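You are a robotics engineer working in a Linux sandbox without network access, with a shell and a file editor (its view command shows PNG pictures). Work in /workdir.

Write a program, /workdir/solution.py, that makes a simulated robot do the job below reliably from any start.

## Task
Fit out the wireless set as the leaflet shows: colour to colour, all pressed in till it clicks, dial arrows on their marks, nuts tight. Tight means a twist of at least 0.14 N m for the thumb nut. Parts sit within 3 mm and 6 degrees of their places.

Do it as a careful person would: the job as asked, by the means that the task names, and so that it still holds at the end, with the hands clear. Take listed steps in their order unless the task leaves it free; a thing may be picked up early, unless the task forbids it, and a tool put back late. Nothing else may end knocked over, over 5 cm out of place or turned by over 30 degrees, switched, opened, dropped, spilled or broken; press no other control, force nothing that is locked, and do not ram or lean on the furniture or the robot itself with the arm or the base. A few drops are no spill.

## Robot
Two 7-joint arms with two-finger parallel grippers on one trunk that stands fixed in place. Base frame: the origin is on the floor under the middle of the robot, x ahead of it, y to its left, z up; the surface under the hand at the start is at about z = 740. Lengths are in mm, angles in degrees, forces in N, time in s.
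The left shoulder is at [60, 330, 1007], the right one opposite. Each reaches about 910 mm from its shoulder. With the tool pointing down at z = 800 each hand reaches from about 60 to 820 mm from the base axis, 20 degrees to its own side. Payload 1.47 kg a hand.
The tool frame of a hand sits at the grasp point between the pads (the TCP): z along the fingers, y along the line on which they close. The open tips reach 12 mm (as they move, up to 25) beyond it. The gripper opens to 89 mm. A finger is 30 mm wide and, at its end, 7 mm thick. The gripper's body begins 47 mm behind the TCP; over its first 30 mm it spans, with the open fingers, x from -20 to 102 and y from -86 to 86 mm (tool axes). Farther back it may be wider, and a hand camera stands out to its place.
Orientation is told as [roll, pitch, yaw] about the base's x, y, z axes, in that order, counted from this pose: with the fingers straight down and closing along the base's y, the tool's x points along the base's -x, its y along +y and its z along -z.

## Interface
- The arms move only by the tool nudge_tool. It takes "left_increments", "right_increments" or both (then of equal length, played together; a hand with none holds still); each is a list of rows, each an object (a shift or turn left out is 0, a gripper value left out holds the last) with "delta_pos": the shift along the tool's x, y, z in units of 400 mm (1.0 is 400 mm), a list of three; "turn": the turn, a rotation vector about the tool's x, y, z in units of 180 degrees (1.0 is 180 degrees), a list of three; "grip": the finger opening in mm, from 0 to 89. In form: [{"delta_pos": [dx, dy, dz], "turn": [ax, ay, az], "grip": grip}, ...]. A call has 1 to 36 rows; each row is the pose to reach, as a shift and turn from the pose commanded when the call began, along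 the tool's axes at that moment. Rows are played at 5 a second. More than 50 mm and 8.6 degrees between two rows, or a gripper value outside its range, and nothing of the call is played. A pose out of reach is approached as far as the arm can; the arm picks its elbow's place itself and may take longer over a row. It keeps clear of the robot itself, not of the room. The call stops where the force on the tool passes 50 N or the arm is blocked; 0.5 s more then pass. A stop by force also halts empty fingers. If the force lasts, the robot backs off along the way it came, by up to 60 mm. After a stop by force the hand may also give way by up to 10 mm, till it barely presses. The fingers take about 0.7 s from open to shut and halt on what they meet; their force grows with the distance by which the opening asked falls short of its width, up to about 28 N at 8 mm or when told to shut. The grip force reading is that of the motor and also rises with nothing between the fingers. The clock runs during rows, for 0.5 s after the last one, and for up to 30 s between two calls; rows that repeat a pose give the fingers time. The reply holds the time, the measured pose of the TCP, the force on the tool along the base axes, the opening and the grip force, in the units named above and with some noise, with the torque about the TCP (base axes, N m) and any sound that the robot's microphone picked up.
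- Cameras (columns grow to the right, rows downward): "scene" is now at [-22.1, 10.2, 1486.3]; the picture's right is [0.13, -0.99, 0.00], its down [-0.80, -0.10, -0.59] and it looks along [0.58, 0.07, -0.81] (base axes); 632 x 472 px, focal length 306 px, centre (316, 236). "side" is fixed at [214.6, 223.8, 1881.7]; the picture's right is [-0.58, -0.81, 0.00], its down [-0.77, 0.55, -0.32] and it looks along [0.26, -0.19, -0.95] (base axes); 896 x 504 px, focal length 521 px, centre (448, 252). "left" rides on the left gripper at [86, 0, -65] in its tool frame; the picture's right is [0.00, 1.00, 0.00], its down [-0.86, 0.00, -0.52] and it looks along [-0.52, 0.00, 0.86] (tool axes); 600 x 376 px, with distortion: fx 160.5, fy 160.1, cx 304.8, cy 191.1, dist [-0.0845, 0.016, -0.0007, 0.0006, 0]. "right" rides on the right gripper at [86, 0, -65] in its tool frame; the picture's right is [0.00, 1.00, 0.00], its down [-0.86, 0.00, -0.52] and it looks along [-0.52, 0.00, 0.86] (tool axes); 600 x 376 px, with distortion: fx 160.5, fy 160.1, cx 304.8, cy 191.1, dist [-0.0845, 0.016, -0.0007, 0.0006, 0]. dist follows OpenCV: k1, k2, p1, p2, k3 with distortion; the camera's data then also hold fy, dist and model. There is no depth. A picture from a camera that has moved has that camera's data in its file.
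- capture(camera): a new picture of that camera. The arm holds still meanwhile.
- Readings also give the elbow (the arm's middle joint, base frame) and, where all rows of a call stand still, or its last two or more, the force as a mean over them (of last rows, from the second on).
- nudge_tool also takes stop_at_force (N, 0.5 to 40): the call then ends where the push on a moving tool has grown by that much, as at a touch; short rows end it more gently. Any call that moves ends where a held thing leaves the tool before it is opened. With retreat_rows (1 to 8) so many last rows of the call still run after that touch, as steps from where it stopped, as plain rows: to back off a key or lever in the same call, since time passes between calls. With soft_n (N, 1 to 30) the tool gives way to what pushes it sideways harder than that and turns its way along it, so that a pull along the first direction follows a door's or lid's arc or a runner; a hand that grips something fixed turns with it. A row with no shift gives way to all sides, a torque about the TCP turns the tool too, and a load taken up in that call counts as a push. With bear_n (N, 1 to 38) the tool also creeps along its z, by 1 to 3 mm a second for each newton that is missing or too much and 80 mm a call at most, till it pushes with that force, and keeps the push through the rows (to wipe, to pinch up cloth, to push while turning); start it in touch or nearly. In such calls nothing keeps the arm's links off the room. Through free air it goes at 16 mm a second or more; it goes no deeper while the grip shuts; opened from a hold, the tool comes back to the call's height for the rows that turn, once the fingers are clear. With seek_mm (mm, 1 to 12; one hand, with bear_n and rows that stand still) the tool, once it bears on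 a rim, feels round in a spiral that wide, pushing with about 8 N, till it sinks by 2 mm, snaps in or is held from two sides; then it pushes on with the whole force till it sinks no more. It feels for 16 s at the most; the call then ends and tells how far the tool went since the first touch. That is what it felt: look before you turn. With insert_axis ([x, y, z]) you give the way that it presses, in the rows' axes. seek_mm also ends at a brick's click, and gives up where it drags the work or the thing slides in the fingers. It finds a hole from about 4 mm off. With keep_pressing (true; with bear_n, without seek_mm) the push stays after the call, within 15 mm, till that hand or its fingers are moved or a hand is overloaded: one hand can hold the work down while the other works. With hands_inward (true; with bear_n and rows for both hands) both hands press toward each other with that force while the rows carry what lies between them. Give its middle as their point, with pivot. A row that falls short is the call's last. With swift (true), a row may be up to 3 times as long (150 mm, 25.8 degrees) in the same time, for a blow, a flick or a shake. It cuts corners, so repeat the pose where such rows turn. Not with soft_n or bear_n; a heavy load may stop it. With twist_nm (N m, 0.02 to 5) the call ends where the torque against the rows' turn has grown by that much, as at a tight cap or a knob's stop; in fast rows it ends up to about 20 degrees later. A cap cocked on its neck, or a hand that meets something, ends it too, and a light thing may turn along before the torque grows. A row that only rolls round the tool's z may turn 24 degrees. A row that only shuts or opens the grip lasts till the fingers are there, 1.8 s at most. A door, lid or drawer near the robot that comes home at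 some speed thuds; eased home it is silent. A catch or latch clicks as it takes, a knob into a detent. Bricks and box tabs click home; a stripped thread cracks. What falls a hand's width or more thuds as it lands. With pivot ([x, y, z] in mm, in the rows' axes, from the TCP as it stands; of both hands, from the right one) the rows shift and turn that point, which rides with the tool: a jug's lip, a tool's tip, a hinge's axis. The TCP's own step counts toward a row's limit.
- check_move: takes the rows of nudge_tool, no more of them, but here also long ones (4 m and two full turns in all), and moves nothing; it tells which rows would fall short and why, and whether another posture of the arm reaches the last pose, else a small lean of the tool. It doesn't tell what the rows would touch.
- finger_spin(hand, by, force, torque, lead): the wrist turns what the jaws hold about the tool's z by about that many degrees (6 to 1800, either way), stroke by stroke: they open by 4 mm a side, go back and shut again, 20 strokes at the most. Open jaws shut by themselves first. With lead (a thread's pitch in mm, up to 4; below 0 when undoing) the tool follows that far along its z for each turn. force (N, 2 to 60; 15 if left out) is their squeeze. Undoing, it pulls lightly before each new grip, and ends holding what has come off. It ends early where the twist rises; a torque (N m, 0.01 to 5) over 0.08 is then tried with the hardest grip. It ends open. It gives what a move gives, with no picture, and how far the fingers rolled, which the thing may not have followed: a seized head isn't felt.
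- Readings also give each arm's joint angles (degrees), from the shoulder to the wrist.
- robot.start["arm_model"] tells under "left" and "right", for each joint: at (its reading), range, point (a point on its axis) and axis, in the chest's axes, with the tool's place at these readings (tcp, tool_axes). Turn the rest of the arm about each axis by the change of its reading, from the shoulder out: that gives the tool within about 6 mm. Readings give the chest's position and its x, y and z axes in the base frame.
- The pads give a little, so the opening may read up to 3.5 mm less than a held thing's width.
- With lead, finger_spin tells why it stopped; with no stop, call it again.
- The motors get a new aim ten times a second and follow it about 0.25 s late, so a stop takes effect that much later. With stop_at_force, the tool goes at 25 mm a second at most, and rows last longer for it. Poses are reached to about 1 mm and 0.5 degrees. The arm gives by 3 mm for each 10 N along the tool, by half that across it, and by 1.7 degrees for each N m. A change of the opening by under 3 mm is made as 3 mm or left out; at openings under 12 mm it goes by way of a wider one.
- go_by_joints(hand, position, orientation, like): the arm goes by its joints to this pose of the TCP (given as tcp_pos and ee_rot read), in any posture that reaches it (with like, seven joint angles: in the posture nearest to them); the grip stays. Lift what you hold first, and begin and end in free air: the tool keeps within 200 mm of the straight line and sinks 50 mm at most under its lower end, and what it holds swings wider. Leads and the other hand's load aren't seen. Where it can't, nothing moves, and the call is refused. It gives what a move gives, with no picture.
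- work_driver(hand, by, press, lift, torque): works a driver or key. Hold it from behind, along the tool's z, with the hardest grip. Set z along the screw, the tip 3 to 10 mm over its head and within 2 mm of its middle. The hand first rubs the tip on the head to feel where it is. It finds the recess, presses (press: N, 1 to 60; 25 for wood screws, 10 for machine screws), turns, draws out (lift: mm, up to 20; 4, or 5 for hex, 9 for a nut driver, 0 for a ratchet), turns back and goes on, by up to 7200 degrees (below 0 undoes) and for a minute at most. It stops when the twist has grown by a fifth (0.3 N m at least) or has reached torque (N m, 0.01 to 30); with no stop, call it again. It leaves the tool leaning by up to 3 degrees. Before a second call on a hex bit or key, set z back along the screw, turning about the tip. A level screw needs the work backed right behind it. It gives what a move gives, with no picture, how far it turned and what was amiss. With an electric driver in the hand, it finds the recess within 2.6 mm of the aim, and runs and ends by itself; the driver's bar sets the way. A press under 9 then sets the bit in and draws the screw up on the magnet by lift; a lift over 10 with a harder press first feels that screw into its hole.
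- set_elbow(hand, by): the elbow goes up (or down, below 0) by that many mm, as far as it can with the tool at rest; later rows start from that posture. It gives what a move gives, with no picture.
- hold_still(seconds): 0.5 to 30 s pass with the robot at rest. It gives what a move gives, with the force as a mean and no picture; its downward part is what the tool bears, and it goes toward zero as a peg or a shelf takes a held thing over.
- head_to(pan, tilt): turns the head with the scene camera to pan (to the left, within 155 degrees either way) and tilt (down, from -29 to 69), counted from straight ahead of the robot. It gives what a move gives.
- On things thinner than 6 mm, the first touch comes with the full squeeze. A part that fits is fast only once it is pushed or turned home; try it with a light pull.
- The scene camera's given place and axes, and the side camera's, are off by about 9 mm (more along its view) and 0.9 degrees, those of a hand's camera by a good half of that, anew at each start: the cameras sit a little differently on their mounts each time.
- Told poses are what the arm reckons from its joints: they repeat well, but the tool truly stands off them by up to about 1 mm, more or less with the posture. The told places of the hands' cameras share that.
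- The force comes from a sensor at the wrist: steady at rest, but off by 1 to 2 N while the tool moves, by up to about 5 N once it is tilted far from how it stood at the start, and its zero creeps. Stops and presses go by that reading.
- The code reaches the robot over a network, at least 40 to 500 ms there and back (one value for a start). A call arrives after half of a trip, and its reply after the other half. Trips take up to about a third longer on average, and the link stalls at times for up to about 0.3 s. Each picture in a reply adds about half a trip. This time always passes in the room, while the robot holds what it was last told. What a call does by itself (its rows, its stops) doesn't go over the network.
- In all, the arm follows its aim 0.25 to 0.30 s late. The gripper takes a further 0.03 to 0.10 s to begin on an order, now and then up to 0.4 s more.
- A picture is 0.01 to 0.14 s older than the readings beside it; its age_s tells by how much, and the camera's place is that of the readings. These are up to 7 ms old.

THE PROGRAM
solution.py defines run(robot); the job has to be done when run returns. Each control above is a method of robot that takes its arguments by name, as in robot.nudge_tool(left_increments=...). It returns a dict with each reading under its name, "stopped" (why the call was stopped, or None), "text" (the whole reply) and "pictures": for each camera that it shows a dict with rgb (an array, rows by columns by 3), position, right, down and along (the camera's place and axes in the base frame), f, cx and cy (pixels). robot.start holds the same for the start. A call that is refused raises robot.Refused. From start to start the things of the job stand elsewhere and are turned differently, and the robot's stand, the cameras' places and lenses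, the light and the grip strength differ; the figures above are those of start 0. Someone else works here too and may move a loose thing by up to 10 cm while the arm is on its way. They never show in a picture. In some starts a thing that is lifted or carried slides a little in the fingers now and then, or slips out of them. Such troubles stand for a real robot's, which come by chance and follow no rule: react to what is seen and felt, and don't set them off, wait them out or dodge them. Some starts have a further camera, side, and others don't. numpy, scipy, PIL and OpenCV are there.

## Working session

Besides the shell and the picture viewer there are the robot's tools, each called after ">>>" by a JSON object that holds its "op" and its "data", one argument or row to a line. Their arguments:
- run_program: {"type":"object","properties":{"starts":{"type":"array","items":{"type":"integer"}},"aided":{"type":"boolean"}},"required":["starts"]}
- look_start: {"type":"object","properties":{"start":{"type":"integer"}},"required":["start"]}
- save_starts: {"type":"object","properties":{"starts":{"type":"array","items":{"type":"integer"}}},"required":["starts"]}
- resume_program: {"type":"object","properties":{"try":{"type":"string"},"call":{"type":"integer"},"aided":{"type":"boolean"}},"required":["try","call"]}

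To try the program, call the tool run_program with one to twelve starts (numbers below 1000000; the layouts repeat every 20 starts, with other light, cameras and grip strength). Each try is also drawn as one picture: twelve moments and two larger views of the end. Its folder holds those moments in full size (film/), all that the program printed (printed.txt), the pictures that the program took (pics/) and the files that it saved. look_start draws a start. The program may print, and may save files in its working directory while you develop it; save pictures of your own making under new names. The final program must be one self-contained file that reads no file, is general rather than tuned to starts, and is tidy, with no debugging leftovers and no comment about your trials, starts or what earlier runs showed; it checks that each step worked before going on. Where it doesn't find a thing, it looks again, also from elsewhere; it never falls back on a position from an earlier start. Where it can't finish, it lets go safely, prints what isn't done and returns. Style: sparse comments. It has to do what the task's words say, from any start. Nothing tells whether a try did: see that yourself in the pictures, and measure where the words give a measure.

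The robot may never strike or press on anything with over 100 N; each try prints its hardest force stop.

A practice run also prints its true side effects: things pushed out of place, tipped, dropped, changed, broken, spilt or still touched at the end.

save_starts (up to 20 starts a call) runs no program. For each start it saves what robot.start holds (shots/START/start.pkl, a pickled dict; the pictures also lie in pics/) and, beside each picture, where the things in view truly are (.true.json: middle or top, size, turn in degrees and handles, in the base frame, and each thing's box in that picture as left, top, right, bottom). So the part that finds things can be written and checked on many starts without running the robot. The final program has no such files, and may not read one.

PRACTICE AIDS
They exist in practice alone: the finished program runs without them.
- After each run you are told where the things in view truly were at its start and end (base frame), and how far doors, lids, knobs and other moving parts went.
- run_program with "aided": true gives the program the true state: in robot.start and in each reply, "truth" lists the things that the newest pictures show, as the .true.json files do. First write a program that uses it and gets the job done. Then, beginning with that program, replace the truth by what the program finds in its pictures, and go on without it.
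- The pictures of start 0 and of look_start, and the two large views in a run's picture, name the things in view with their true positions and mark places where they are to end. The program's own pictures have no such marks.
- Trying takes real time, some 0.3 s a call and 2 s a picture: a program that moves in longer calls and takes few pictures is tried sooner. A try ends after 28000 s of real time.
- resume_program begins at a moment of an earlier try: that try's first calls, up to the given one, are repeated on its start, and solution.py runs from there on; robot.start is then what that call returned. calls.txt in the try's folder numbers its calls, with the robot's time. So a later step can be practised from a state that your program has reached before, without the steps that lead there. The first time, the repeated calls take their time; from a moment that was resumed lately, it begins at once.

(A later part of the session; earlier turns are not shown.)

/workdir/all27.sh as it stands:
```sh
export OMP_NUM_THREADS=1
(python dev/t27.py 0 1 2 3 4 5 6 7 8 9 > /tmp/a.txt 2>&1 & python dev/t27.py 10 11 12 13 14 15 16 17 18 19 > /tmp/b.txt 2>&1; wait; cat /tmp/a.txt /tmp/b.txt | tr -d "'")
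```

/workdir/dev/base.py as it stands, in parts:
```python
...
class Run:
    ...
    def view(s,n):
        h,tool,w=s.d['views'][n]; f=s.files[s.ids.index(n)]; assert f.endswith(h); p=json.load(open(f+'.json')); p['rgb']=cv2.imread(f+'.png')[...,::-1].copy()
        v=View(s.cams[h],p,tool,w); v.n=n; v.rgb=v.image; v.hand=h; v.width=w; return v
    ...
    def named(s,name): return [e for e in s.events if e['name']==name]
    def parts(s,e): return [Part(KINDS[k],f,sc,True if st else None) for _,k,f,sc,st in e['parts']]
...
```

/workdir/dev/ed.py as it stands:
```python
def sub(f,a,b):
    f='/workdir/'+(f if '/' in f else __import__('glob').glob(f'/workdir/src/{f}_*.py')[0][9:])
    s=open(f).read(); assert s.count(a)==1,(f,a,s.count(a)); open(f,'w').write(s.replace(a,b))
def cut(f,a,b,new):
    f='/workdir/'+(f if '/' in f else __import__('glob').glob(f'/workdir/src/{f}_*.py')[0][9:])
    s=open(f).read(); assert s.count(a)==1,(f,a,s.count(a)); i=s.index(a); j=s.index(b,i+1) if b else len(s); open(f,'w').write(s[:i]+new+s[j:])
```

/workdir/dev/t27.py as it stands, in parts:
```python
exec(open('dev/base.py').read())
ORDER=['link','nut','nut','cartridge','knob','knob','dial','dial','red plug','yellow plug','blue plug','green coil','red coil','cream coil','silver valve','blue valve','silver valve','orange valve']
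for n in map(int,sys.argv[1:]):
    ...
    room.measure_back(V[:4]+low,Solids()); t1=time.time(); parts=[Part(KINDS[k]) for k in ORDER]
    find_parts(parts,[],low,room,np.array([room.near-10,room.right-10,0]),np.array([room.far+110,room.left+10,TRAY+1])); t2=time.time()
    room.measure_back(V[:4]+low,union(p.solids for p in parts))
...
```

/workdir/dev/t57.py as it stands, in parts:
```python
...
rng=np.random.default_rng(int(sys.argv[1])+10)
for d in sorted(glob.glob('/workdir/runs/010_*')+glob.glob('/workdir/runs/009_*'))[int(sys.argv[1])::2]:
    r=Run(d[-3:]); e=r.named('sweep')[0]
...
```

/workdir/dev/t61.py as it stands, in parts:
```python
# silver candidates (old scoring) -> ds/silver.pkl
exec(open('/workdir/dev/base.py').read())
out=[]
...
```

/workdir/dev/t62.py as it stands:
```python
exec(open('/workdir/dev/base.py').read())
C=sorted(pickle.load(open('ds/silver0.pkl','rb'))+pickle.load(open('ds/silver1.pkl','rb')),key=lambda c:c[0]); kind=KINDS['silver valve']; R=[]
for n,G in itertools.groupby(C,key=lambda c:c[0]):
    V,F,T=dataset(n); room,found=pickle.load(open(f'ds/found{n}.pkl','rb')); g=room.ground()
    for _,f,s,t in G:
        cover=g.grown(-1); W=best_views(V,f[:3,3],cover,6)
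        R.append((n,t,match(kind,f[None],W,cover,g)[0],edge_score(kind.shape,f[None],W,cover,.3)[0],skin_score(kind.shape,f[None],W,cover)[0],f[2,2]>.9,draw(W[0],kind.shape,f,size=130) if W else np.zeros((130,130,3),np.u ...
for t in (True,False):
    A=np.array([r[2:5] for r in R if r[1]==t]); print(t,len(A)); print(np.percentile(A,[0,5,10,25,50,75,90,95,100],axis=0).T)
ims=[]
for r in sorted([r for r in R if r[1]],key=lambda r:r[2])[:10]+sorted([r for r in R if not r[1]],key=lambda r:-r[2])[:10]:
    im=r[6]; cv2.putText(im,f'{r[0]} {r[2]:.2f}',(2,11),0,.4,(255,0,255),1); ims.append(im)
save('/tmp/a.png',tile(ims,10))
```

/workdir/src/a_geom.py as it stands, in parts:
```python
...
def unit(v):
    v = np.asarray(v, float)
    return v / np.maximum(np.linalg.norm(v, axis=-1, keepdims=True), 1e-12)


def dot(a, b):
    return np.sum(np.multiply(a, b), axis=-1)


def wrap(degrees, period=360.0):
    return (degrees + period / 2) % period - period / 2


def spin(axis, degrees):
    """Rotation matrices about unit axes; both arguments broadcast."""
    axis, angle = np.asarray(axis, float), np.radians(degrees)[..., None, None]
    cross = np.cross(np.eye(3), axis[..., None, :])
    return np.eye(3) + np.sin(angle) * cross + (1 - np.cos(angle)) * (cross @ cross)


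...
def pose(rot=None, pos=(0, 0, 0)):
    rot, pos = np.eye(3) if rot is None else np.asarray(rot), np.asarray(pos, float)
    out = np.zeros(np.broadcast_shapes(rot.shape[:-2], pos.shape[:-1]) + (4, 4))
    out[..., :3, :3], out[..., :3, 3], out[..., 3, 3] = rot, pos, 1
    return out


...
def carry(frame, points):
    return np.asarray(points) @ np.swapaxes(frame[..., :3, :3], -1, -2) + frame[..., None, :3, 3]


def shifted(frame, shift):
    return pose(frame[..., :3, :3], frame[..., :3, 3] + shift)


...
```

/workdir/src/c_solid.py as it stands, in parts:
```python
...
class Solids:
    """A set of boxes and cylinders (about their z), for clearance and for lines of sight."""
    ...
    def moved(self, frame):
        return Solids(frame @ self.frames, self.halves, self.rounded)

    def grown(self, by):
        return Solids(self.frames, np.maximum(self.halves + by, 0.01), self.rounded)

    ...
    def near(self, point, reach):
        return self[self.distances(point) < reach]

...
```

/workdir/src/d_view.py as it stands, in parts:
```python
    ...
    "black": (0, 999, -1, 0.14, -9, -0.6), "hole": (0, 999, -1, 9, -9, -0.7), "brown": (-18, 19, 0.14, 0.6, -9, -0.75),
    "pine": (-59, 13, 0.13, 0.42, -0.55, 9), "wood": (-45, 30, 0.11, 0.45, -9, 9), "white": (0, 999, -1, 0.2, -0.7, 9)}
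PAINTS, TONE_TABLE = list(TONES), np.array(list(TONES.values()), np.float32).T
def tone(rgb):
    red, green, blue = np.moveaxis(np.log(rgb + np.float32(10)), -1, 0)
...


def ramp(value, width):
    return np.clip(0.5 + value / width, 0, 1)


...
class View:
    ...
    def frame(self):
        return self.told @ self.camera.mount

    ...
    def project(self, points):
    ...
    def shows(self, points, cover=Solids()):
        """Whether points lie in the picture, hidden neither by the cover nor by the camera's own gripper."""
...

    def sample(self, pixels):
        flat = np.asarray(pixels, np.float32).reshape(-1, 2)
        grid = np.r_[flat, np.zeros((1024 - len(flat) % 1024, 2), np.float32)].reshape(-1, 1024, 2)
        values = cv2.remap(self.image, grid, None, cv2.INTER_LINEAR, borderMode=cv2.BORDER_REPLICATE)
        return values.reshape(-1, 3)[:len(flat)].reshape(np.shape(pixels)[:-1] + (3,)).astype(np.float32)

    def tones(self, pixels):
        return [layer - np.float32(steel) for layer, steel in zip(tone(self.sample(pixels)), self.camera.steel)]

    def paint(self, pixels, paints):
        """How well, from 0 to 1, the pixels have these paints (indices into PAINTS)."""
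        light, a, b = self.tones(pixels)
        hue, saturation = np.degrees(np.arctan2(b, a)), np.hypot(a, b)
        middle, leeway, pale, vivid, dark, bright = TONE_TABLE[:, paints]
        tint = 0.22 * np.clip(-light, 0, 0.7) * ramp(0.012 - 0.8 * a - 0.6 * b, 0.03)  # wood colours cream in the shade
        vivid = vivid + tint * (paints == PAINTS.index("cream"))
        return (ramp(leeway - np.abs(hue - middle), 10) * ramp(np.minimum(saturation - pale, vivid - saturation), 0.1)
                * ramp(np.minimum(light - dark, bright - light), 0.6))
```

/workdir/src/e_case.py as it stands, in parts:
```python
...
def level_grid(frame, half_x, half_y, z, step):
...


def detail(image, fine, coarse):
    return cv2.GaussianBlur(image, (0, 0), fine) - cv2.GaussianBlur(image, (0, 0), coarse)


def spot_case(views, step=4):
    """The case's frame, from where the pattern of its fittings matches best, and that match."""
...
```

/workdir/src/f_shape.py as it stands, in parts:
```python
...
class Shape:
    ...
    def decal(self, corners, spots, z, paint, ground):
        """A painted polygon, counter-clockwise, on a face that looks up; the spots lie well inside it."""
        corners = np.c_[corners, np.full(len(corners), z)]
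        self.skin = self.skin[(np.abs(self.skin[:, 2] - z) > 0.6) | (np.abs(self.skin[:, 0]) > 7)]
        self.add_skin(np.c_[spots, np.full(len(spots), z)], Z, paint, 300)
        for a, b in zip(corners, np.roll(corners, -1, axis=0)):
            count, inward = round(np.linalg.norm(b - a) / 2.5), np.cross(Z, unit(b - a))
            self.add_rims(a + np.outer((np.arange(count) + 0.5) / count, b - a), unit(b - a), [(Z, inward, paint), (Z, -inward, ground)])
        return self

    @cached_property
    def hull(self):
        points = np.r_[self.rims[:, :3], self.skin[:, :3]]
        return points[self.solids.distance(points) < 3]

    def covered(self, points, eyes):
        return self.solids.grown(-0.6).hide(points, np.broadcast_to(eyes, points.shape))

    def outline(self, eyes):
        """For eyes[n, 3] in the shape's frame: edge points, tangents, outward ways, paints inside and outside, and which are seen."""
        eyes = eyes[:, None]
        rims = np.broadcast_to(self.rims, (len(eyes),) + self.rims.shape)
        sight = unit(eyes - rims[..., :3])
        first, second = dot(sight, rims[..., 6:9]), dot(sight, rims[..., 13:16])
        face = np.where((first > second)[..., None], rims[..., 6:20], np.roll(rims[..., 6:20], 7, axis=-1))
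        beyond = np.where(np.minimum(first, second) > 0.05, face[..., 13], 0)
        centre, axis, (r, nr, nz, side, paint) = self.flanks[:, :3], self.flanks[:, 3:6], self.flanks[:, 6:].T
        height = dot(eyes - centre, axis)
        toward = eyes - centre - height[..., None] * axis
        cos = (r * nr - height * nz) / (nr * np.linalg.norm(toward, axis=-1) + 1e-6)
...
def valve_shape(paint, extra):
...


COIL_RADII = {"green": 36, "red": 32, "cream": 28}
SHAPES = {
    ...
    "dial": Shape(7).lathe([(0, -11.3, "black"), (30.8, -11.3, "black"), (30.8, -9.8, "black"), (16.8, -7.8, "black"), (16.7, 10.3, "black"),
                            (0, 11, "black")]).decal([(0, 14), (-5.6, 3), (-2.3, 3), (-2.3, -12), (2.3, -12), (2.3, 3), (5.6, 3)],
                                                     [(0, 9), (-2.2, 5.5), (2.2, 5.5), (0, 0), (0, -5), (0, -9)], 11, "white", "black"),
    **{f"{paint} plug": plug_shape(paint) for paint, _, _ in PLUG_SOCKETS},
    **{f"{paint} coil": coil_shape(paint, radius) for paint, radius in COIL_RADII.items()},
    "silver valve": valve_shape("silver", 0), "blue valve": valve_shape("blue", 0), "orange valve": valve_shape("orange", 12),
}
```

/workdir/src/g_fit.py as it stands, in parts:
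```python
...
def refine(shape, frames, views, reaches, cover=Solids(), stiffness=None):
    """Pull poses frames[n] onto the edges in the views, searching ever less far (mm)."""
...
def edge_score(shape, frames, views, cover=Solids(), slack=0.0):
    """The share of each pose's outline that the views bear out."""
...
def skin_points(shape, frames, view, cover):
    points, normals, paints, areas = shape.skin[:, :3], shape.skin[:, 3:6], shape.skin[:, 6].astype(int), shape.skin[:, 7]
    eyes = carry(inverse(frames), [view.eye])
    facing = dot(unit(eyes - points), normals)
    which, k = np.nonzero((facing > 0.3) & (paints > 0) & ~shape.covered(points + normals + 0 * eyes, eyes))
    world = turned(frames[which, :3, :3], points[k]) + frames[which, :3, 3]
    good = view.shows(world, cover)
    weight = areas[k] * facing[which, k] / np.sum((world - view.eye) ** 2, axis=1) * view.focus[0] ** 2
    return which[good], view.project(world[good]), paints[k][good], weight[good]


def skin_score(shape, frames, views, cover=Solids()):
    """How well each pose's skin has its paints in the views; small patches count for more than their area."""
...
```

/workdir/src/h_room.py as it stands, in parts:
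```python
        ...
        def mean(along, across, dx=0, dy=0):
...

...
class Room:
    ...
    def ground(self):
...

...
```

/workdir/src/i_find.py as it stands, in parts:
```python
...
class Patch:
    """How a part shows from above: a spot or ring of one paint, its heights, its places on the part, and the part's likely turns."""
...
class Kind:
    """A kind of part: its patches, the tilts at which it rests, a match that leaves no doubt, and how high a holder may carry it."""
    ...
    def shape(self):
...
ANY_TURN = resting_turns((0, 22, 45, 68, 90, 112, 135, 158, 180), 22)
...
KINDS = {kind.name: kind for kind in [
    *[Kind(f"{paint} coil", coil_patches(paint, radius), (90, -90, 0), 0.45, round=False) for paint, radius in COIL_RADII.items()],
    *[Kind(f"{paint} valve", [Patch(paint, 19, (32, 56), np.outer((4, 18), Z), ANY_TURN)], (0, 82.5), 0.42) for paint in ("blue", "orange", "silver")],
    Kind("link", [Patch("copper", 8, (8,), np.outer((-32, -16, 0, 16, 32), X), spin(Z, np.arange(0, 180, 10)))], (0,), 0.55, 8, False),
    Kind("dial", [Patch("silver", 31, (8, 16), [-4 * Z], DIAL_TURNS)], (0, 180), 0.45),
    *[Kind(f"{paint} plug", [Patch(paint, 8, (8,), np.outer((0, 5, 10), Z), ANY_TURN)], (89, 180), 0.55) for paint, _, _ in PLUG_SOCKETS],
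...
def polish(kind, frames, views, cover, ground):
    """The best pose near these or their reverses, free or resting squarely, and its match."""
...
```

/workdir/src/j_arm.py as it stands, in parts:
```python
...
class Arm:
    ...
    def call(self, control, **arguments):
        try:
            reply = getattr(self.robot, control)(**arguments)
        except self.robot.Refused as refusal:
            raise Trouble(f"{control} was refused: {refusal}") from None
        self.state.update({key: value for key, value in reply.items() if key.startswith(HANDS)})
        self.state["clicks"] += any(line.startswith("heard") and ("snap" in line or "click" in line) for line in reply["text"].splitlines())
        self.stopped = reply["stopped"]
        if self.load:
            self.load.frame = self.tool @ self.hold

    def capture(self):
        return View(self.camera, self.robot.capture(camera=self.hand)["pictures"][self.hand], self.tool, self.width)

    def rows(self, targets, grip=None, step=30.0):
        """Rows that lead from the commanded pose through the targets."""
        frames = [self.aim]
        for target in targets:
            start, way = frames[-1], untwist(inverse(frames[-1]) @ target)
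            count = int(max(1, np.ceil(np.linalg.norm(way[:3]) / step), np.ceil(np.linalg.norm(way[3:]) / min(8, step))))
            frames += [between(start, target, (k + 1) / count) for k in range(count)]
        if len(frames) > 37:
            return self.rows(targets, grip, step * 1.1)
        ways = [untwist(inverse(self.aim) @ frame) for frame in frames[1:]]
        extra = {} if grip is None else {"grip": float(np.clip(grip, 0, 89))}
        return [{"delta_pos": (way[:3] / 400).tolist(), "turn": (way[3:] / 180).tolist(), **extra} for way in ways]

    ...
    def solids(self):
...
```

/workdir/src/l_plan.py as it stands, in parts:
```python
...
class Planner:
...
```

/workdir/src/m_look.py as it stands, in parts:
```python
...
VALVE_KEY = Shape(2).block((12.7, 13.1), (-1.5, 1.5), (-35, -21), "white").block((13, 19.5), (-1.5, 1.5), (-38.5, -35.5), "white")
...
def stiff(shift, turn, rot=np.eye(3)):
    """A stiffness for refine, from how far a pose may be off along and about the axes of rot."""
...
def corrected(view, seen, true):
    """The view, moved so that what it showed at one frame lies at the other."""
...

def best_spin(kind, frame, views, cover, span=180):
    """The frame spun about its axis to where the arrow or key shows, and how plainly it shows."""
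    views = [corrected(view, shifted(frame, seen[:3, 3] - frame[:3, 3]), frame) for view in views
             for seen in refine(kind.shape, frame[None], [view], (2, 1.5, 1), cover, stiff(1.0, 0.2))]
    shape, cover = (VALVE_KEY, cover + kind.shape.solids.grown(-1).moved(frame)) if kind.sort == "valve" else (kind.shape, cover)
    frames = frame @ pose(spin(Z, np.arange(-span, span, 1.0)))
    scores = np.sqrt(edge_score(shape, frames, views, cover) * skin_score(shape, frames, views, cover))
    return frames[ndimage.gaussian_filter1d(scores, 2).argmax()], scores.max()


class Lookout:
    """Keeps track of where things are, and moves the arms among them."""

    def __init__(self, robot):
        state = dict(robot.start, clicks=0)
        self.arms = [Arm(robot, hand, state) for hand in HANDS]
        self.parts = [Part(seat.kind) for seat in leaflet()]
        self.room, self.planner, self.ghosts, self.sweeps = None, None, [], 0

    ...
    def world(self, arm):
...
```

View /tmp/a.png

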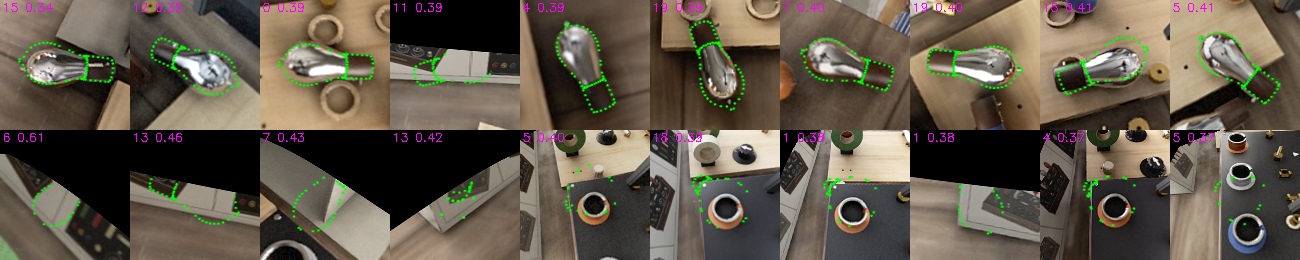

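```bash
cd /workdir; cat > /tmp/e1.py <<'EOF'
exec(open('/workdir/dev/ed.py').read())
sub('d', '"white": (0, 999, -1, 0.2, -0.7, 9)}', '"white": (0, 999, -1, 0.2, -0.7, 9),\n    "mirror": (0, 999, -1, 0.17, -9, 9)}')
cut('d', "    def sample(self, pixels):", "    def tones(", '''    @cached_property
    def glitter(self):
        """How restless the picture is about each pixel."""
        return cv2.GaussianBlur(np.abs(detail(tone(self.image)[0], 0.6, 1.6)), (0, 0), 1.5)

    def sample(self, pixels, layer=None):
        flat, layer = np.asarray(pixels, np.float32).reshape(-1, 2), self.image if layer is None else layer
        grid = np.r_[flat, np.zeros((1024 - len(flat) % 1024, 2), np.float32)].reshape(-1, 1024, 2)
        values = cv2.remap(layer, grid, None, cv2.INTER_LINEAR, borderMode=cv2.BORDER_REPLICATE).reshape(-1, *layer.shape[2:])
        return values[:len(flat)].reshape(np.shape(pixels)[:-1] + layer.shape[2:]).astype(np.float32)

''')
sub('d', '''        return (ramp(leeway - np.abs(hue - middle), 10)''', '''        mirror = paints == PAINTS.index("mirror")
        lively = np.where(mirror, ramp(self.sample(pixels, self.glitter) - 0.045, 0.05), 1) if mirror.any() else 1
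        return (lively * ramp(leeway - np.abs(hue - middle), 10)''')
sub('e', '''def detail(image, fine, coarse):
    return cv2.GaussianBlur(image, (0, 0), fine) - cv2.GaussianBlur(image, (0, 0), coarse)


''', '')
sub('d', '''def ramp(value, width):''', '''def detail(image, fine, coarse):
    return cv2.GaussianBlur(image, (0, 0), fine) - cv2.GaussianBlur(image, (0, 0), coarse)


def ramp(value, width):''')
sub('f', 'valve_shape("silver", 0)', 'valve_shape("mirror", 0)')
sub('g', '''    which, k = np.nonzero((facing > 0.3) & (paints > 0) &''', '''    mirrors_table = (paints == PAINTS.index("mirror")) & (dot(2 * facing[..., None] * normals - unit(eyes - points), frames[:, None, 2, :3]) < 0)
    which, k = np.nonzero((facing > 0.3) & (paints > 0) & ~mirrors_table &''')
sub('i', '''    *[Kind(f"{paint} valve", [Patch(paint, 19, (32, 56), np.outer((4, 18), Z), ANY_TURN)], (0, 82.5), 0.42) for paint in ("blue", "orange", "silver")],''',
'''    *[Kind(f"{name} valve", [Patch(paint, 19, (32, 56), np.outer((4, 18), Z), ANY_TURN)], (0, 82.5), 0.42)
      for name, paint in (("blue", "blue"), ("orange", "orange"), ("silver", "mirror"))],''')
EOF
python /tmp/e1.py; python dev/t62.py
```

```text
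True 39
[[0.15 0.35 0.38 0.44 0.46 0.48 0.51 0.53 0.55]
 [0.19 0.2  0.22 0.27 0.3  0.35 0.36 0.36 0.4 ]
 [0.11 0.53 0.63 0.66 0.71 0.73 0.76 0.79 0.82]]
False 207
[[0.   0.06 0.09 0.13 0.18 0.21 0.26 0.28 0.34]
 [0.   0.07 0.08 0.1  0.12 0.15 0.19 0.21 0.35]
 [0.   0.05 0.08 0.17 0.27 0.36 0.43 0.49 0.59]]
```

View /tmp/a.png

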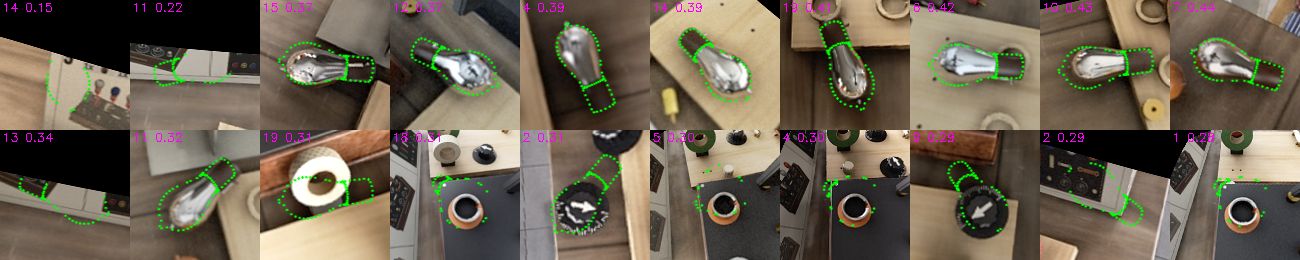

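```bash
cd /workdir; sed -i 's/room.near-10,room.right-10,0/room.near,room.right,0/; s/room.far+110,room.left+10/room.far+70,room.left/' dev/t27.py; bash all27.sh; cat > dev/t63.py <<'EOF'
exec(open('/workdir/dev/base.py').read())
for d in sorted(glob.glob('/workdir/runs/010_*')):
    if d.endswith('303'): continue
    r=Run(d[-3:]); out=[]
    for e in r.named('size_up'):
        if 'after' not in e: continue
        _,k,f,s,_=e['after'][0]
        if k!='silver valve' or not(f[2,2]>.9 or s<.37): continue
        V=[r.view(v[1]) for v in e['args'][1]]; parts=r.parts(e); me=min((p for p in parts if p.kind.name==k and p.frame is not None),key=lambda p:np.linalg.norm(p.frame-f))
        P=Planner(r.room,[],parts); cover=P.world(me).grown(-.7).near(f[:3,3],200)
        if V: out.append(f"{e['n0']}:{s:.2f}>{polish(me.kind,f[None],V,cover,P.ground(me).near(f[:3,3],90))[1]:.2f}{'u' if f[2,2]>.9 else 'l'}".replace('0.','.'))
    print(d[-3:],*out)
EOF
python dev/t63.py
```

```text
0 0 10 [-blue plug] low []
1 0 7 [nut e4 a144 t180/46 s0.57, dial e2 a17 t0/16 s0.49] low []
2 0 7 [silver valve e2 a1 t83/83 s0.47] low []
3 0 10 [cream coil e3 a170 t90/90 s0.54] low []
4 0 13 [knob e92 a35 t34/0 s0.40, silver valve e2 a1 t83/83 s0.39] low [(knob, 0.4), (orange valve, 0.31)]
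5 0 9 [-orange valve, silver valve e3 a7 t83/83 s0.56] low []
6 0 9 [knob e2 a7 t0/0 s0.69] low []
7 0 11 [yellow plug e2 a2 t89/89 s0.48, green coil e3 a3 t0/0 s0.43, cream coil e446 a20 t22/0 s0.42] low [(yellow plug, 0.48)]
8 0 7 [] low []
9 0 7 [silver valve e3 a5 t83/83 s0.45] low []
10 0 6 [cream coil e1 a11 t30/39 s0.46, silver valve e11 a22 t83/101 s0.45] low []
11 0 12 [knob e2 a83 t90/90 s0.72] low [(orange valve, 0.33)]
12 0 7 [green coil e6 a1 t0/0 s0.41] low []
13 0 7 [nut e6 a91 t90/0 s0.58] low []
14 0 12 [-silver valve, nut e1 a84 t46/46 s0.68, silver valve e2 a6 t83/83 s0.40] low []
15 0 11 [knob e245 a180 t180/0 s0.64, green coil e3 a1 t0/0 s0.48, silver valve e2 a3 t83/83 s0.39] low [(knob, 0.41)]
16 0 11 [-silver valve, link e1 a8 t0/0 s0.72, nut e1 a177 t0/180 s0.73, yellow plug e10 a178 t89/89 s0.57, silver valve e2 a5 t83/83 s0.45] low [(blue valve, 0.33)]
17 0 8 [-yellow plug, green coil e2 a2 t0/0 s0.49] low []
18 0 8 [nut e1 a175 t0/180 s0.73, silver valve e2 a5 t83/83 s0.46] low []
19 0 10 [cream coil e638 a39 t21/30 s0.49, silver valve e2 a3 t83/83 s0.47] low [(dial, 0.38), (yellow plug, 0.49)]
301 1245:.35>.37l 1286:.38>.52u 1343:.37>.38l 1402:.35>.43u 1410:.35>.43u
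308 753:.28>.31l 1415:.35>.36l 1445:.36>.37l 1473:.37>.44u 1479:.37>.45u 1479:.36>.31l 1580:.35>.40l 1613:.37>.45u 1619:.38>.48u
309 1751:.38>.45u 1845:.24>.27u 1851:.23>.26u 1913:.41>.47u 1923:.41>.49u 2012:.32>.15l 2018:.31>.15l 2035:.29>.16l 2040:.31>.19l 2058:.35>.20l 2064:.33>.21l 2191:.37>.42u 2199:.38>.45u
311 1280:.36>.37u 1286:.37>.38u 1513:.21>.14u 1556:.37>.39u 1563:.37>.37u 1597:.38>.41u
313 1613:.40>.45u 1732:.39>.43u
314 754:.31>.40u 761:.32>.39u 805:.35>.40l 811:.36>.42l 837:.27>.13u 843:.22>.15u 863:.28>.21u 869:.23>.20u 915:.24>.20u 921:.28>.18u 980:.18>.23l 1017:.38>.44u 1023:.37>.44u 1143:.34>.41u 1149:.33>.40u
316 472:.28>.13u 1372:.38>.45u 1630:.36>.44u 1636:.39>.46u
317 1352:.37>.45u 1360:.38>.45u 1546:.35>.23l 1550:.37>.25l 1564:.17>.10l 1653:.39>.47u
318 899:.39>.45u 988:.44>.49u
```

```bash
cd /workdir; cat > /tmp/e1.py <<'EOF'
exec(open('/workdir/dev/ed.py').read())
sub('j', '''        self.state["clicks"] += any(line.startswith("heard") and ("snap" in line or "click" in line) for line in reply["text"].splitlines())
''', '''        self.listen(reply)
''')
cut('j', "    def capture(self):", "    def rows(", '''    def listen(self, reply):
        self.state["clicks"] += any(line.startswith("heard") and ("snap" in line or "click" in line) for line in reply["text"].splitlines())

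    def capture(self):
        reply = self.robot.capture(camera=self.hand)
        self.listen(reply)
        return View(self.camera, reply["pictures"][self.hand], self.tool, self.width)

''')
sub('f', '''COIL_RADII = {''', '''ARROW = [(0, 14), (-5.6, 3), (-2.3, 3), (-2.3, -12), (2.3, -12), (2.3, 3), (5.6, 3)]
COIL_RADII = {''')
sub('f', '''.decal([(0, 14), (-5.6, 3), (-2.3, 3), (-2.3, -12), (2.3, -12), (2.3, 3), (5.6, 3)],
                                                     [(0, 9)''', '''.decal(ARROW, [(0, 9)''')
cut('m', "def best_spin(", "class Lookout", '''def key_spin(kind, frame, views, cover, turns):
    """For each turn, how plainly the views show a valve's key there."""
    views = [corrected(view, shifted(frame, seen[:3, 3] - frame[:3, 3]), frame) for view in views
             for seen in refine(kind.shape, frame[None], [view], (2, 1.5, 1), cover, stiff(1.0, 0.2))]
    frames, cover = frame @ pose(spin(Z, turns)), cover + kind.shape.solids.grown(-1).moved(frame)
    return np.sqrt(edge_score(VALVE_KEY, frames, views, cover) * skin_score(VALVE_KEY, frames, views, cover))


def arrow_spin(kind, frame, views, cover, turns):
    """For each turn, how well the views' pictures of a dial's top match its arrow."""
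    arrow = cv2.fillPoly(np.zeros((233, 233), np.uint8), [np.int32(np.multiply(ARROW, 8) + 116)], 1)
    arrow = cv2.GaussianBlur(arrow.astype(np.float32), (0, 0), 6)[::4, ::4]
    face, total, weight = level_grid(pose(), 14.5, 14.5, 11, 0.5), np.zeros(len(turns)), 0.05
    within = (np.linalg.norm(face[..., :2], axis=-1) < 14.5).astype(np.float32)
    for view in views:
        facing = dot(unit(view.eye - frame[:3, 3]), frame[:3, 2])
        if facing > 0.35 and view.shows(carry(frame, face[within > 0][::20]), cover).mean() > 0.85:
            plans = (view.sample(view.project(level_grid(frame @ pose(spin(Z, turn)), 17.5, 17.5, 11, 0.5))).mean(axis=-1) for turn in turns)
            trust = (facing * 150 / np.linalg.norm(view.eye - frame[:3, 3])) ** 2
            total += trust * np.nan_to_num([cv2.matchTemplate(plan, arrow, cv2.TM_CCOEFF_NORMED, mask=within).max() for plan in plans], posinf=0)
            weight += trust
    return np.maximum(total / weight, 0) ** 2 * 0.6


def best_spin(kind, frame, views, cover, span=180):
    """The frame spun about its axis to where the arrow or key shows, and how plainly it shows."""
    turns = np.arange(-span, span, 1.0)
    scores = (key_spin if kind.sort == "valve" else arrow_spin)(kind, frame, views, cover, turns)
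    return frame @ pose(spin(Z, turns[ndimage.gaussian_filter1d(scores, 2, mode="wrap").argmax()])), scores.max()


''')
EOF
python /tmp/e1.py; cat dev/t54.py | head -20; cat > dev/t64.py <<'EOF'
exec(open('/workdir/dev/base.py').read())
for d in sorted(glob.glob('/workdir/runs/010_*')):
    if d.endswith('303'): continue
    r=Run(d[-3:]); out=[]
    for e in r.named('best_spin'):
        if e['args'][0][1]!='dial' or 'result' not in e: continue
        f=e['args'][1]; V=[r.view(v[1]) for v in e['args'][2]]; span=e['args'][4] if len(e['args'])>4 else 180; t=time.process_time()
        g,s=best_spin(KINDS['dial'],f,V,Solids(),span); old=e['result'][0]
        T=min((x for x in e['truth'] if 'dial' in x['name'] and 'centre' in x),key=lambda x:np.linalg.norm(x['centre']-f[:3,3]),default=None)
        yaw=lambda m:np.degrees(np.arctan2(m[1,0],m[0,0]))
        tt=T and T.get('turn')
        out.append(f"{e['n0']}{'h' if span<180 else ''}[{len(V)}] {s:.2f} "+(f"{wrap(yaw(g)-tt):.1f}/{wrap(yaw(old)-tt):.0f}" if tt is not None else '?')+';')
    print(d[-3:],*out,'t%.1f'%(time.process_time()-t))
print(T)
EOF
python dev/t64.py
```

```text
exec(open('/workdir/dev/base.py').read())
ims=[]
for name in ('308','311','318'):
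    r=Run(name); e=r.named('set_arrow')[0]; home=r.room.case@e['args'][1][2]; V=r.views(e['n0'],e['n1'])
    for v in V[:4]:
        im=(255*(ortho(v,home,-34,34,-34,34,11,3.6)/255)**.7).astype(np.uint8).copy()
        cv2.putText(im,str(carry(inverse(home),[v.eye])[0].round()),(2,12),0,.38,(255,0,255),1); ims.append(im)
    while len(ims)%4: ims.append(ims[0]*0)
save('/tmp/a.png',tile(ims,4))
301 928[3] 0.44 ?; 940h[1] 0.47 ?; 950[2] 0.51 ?; 962[2] 0.51 ?; 972[3] 0.50 ?; 984h[1] 0.46 ?; 994[2] 0.49 ?; t1.2
308 577[3] 0.47 ?; 588h[1] 0.47 ?; 598[2] 0.50 ?; 610[2] 0.50 ?; 619[3] 0.45 ?; 630h[1] 0.48 ?; 640[2] 0.48 ?; 652[2] 0.49 ?; t1.2
309 928[3] 0.50 ?; 940h[1] 0.31 ?; 950[2] 0.50 ?; 962[2] 0.50 ?; 971[3] 0.46 ?; 983h[1] 0.50 ?; 994[2] 0.52 ?; 1007[2] 0.50 ?; t1.3
311 525[3] 0.52 ?; 536h[1] 0.48 ?; 546[2] 0.51 ?; 558[2] 0.52 ?; 569[3] 0.52 ?; 580h[1] 0.18 ?; 590[2] 0.51 ?; t1.2
313 985[3] 0.42 ?; 997h[1] 0.50 ?; 1007[2] 0.53 ?; 1019[2] 0.52 ?; 1026[3] 0.49 ?; 1037h[1] 0.49 ?; 1047[2] 0.50 ?; t1.2
314 387[3] 0.52 ?; 400h[1] 0.37 ?; 410[2] 0.52 ?; 420[3] 0.52 ?; 440h[3] 0.48 ?; 450[2] 0.51 ?; t1.2
316 1006[3] 0.47 ?; 1017h[1] 0.48 ?; 1027[2] 0.52 ?; 1039[2] 0.51 ?; 1048[3] 0.44 ?; 1061h[1] 0.28 ?; 1071[2] 0.51 ?; 1083[2] 0.51 ?; t1.3
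317 783[3] 0.53 ?; 803h[2] 0.48 ?; 813[2] 0.51 ?; 821[3] 0.49 ?; 832h[1] 0.49 ?; 843[2] 0.51 ?; t1.2
318 416[3] 0.49 ?; 428h[1] 0.29 ?; 439[2] 0.50 ?; 447[3] 0.47 ?; 458h[1] 0.23 ?; 468[2] 0.49 ?; 481[2] 0.49 ?; 493[2] 0.50 ?; t1.3
{'name': 'tuning dial', 'centre': [470.0, 30.0, 832.0], 'size': [62.0, 62.0, 23.0], 'yaw': -89.0, 'tilt': 0, 'foot_top_z': [820.0, 843.0]}
```

```bash
cd /workdir; sed -i "s/T.get('turn')/T.get('yaw')/" dev/t64.py; sed -i 's/^print(T)$//' dev/t64.py; python dev/t64.py; grep -n "arrow_spin\|def listen\|ARROW" src/*.py | cut -c1-120
```

```text
301 928[3] 0.44 0.2/-1; 940h[1] 0.47 0.9/5; 950[2] 0.51 0.1/-2; 962[2] 0.51 0.1/1; 972[3] 0.50 0.8/-3; 984h[1] 0.46 1.1/0; 994[2] 0.49 0.1/-2; t1.2
308 577[3] 0.47 -0.4/-1; 588h[1] 0.47 -1.4/4; 598[2] 0.50 -0.4/7; 610[2] 0.50 -0.4/6; 619[3] 0.45 0.1/0; 630h[1] 0.48 1.5/6; 640[2] 0.48 0.6/1; 652[2] 0.49 0.6/-0; t1.2
309 928[3] 0.50 0.2/0; 940h[1] 0.31 -0.6/3; 950[2] 0.50 -0.5/-3; 962[2] 0.50 -0.5/-2; 971[3] 0.46 0.5/1; 983h[1] 0.50 0.5/-2; 994[2] 0.52 0.5/2; 1007[2] 0.50 0.5/-2; t1.2
311 525[3] 0.52 0.0/2; 536h[1] 0.48 0.1/0; 546[2] 0.51 -0.1/-4; 558[2] 0.52 -0.1/-6; 569[3] 0.52 0.4/-1; 580h[1] 0.18 0.8/4; 590[2] 0.51 -0.1/-0; t1.2
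313 985[3] 0.42 -0.0/1; 997h[1] 0.50 0.5/-2; 1007[2] 0.53 1.5/2; 1019[2] 0.52 1.5/1; 1026[3] 0.49 0.7/1; 1037h[1] 0.49 0.6/1; 1047[2] 0.50 0.5/-0; t1.2
314 387[3] 0.52 -0.1/-2; 400h[1] 0.37 -1.3/-1; 410[2] 0.52 -0.4/1; 420[3] 0.52 0.4/-2; 440h[3] 0.48 -0.3/-2; 450[2] 0.51 0.6/1; t1.2
316 1006[3] 0.47 0.9/3; 1017h[1] 0.48 0.6/1; 1027[2] 0.52 -0.2/-2; 1039[2] 0.51 -0.2/-1; 1048[3] 0.44 -0.7/-3; 1061h[1] 0.28 -0.3/-10; 1071[2] 0.51 -0.2/1; 1083[2] 0.51 -0.2/-0; t1.2
317 783[3] 0.53 0.3/2; 803h[2] 0.48 -0.8/2; 813[2] 0.51 0.3/5; 821[3] 0.49 0.1/1; 832h[1] 0.49 -0.7/0; 843[2] 0.51 -0.7/0; t1.2
318 416[3] 0.49 -0.4/1; 428h[1] 0.29 -0.1/-10; 439[2] 0.50 0.1/-1; 447[3] 0.47 0.3/-6; 458h[1] 0.23 -1.0/0; 468[2] 0.49 -0.9/2; 481[2] 0.49 -0.9/-2; 493[2] 0.50 1.1/0; t1.2
src/f_shape.py:120:ARROW = [(0, 14), (-5.6, 3), (-2.3, 3), (-2.3, -12), (2.3, -12), (2.3, 3), (5.6, 3)]
src/f_shape.py:130:                            (0, 11, "black")]).decal(ARROW, [(0, 9), (-2.2, 5.5), (2.2, 5.5), (0, 0),
src/j_arm.py:62:    def listen(self, reply):
src/m_look.py:38:def arrow_spin(kind, frame, views, cover, turns):
src/m_look.py:40:    arrow = cv2.fillPoly(np.zeros((233, 233), np.uint8), [np.int32(np.multiply(ARROW, 8) + 116)], 1)
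src/m_look.py:57:    scores = (key_spin if kind.sort == "valve" else arrow_spin)(kind, frame, views, cover, turns)
```

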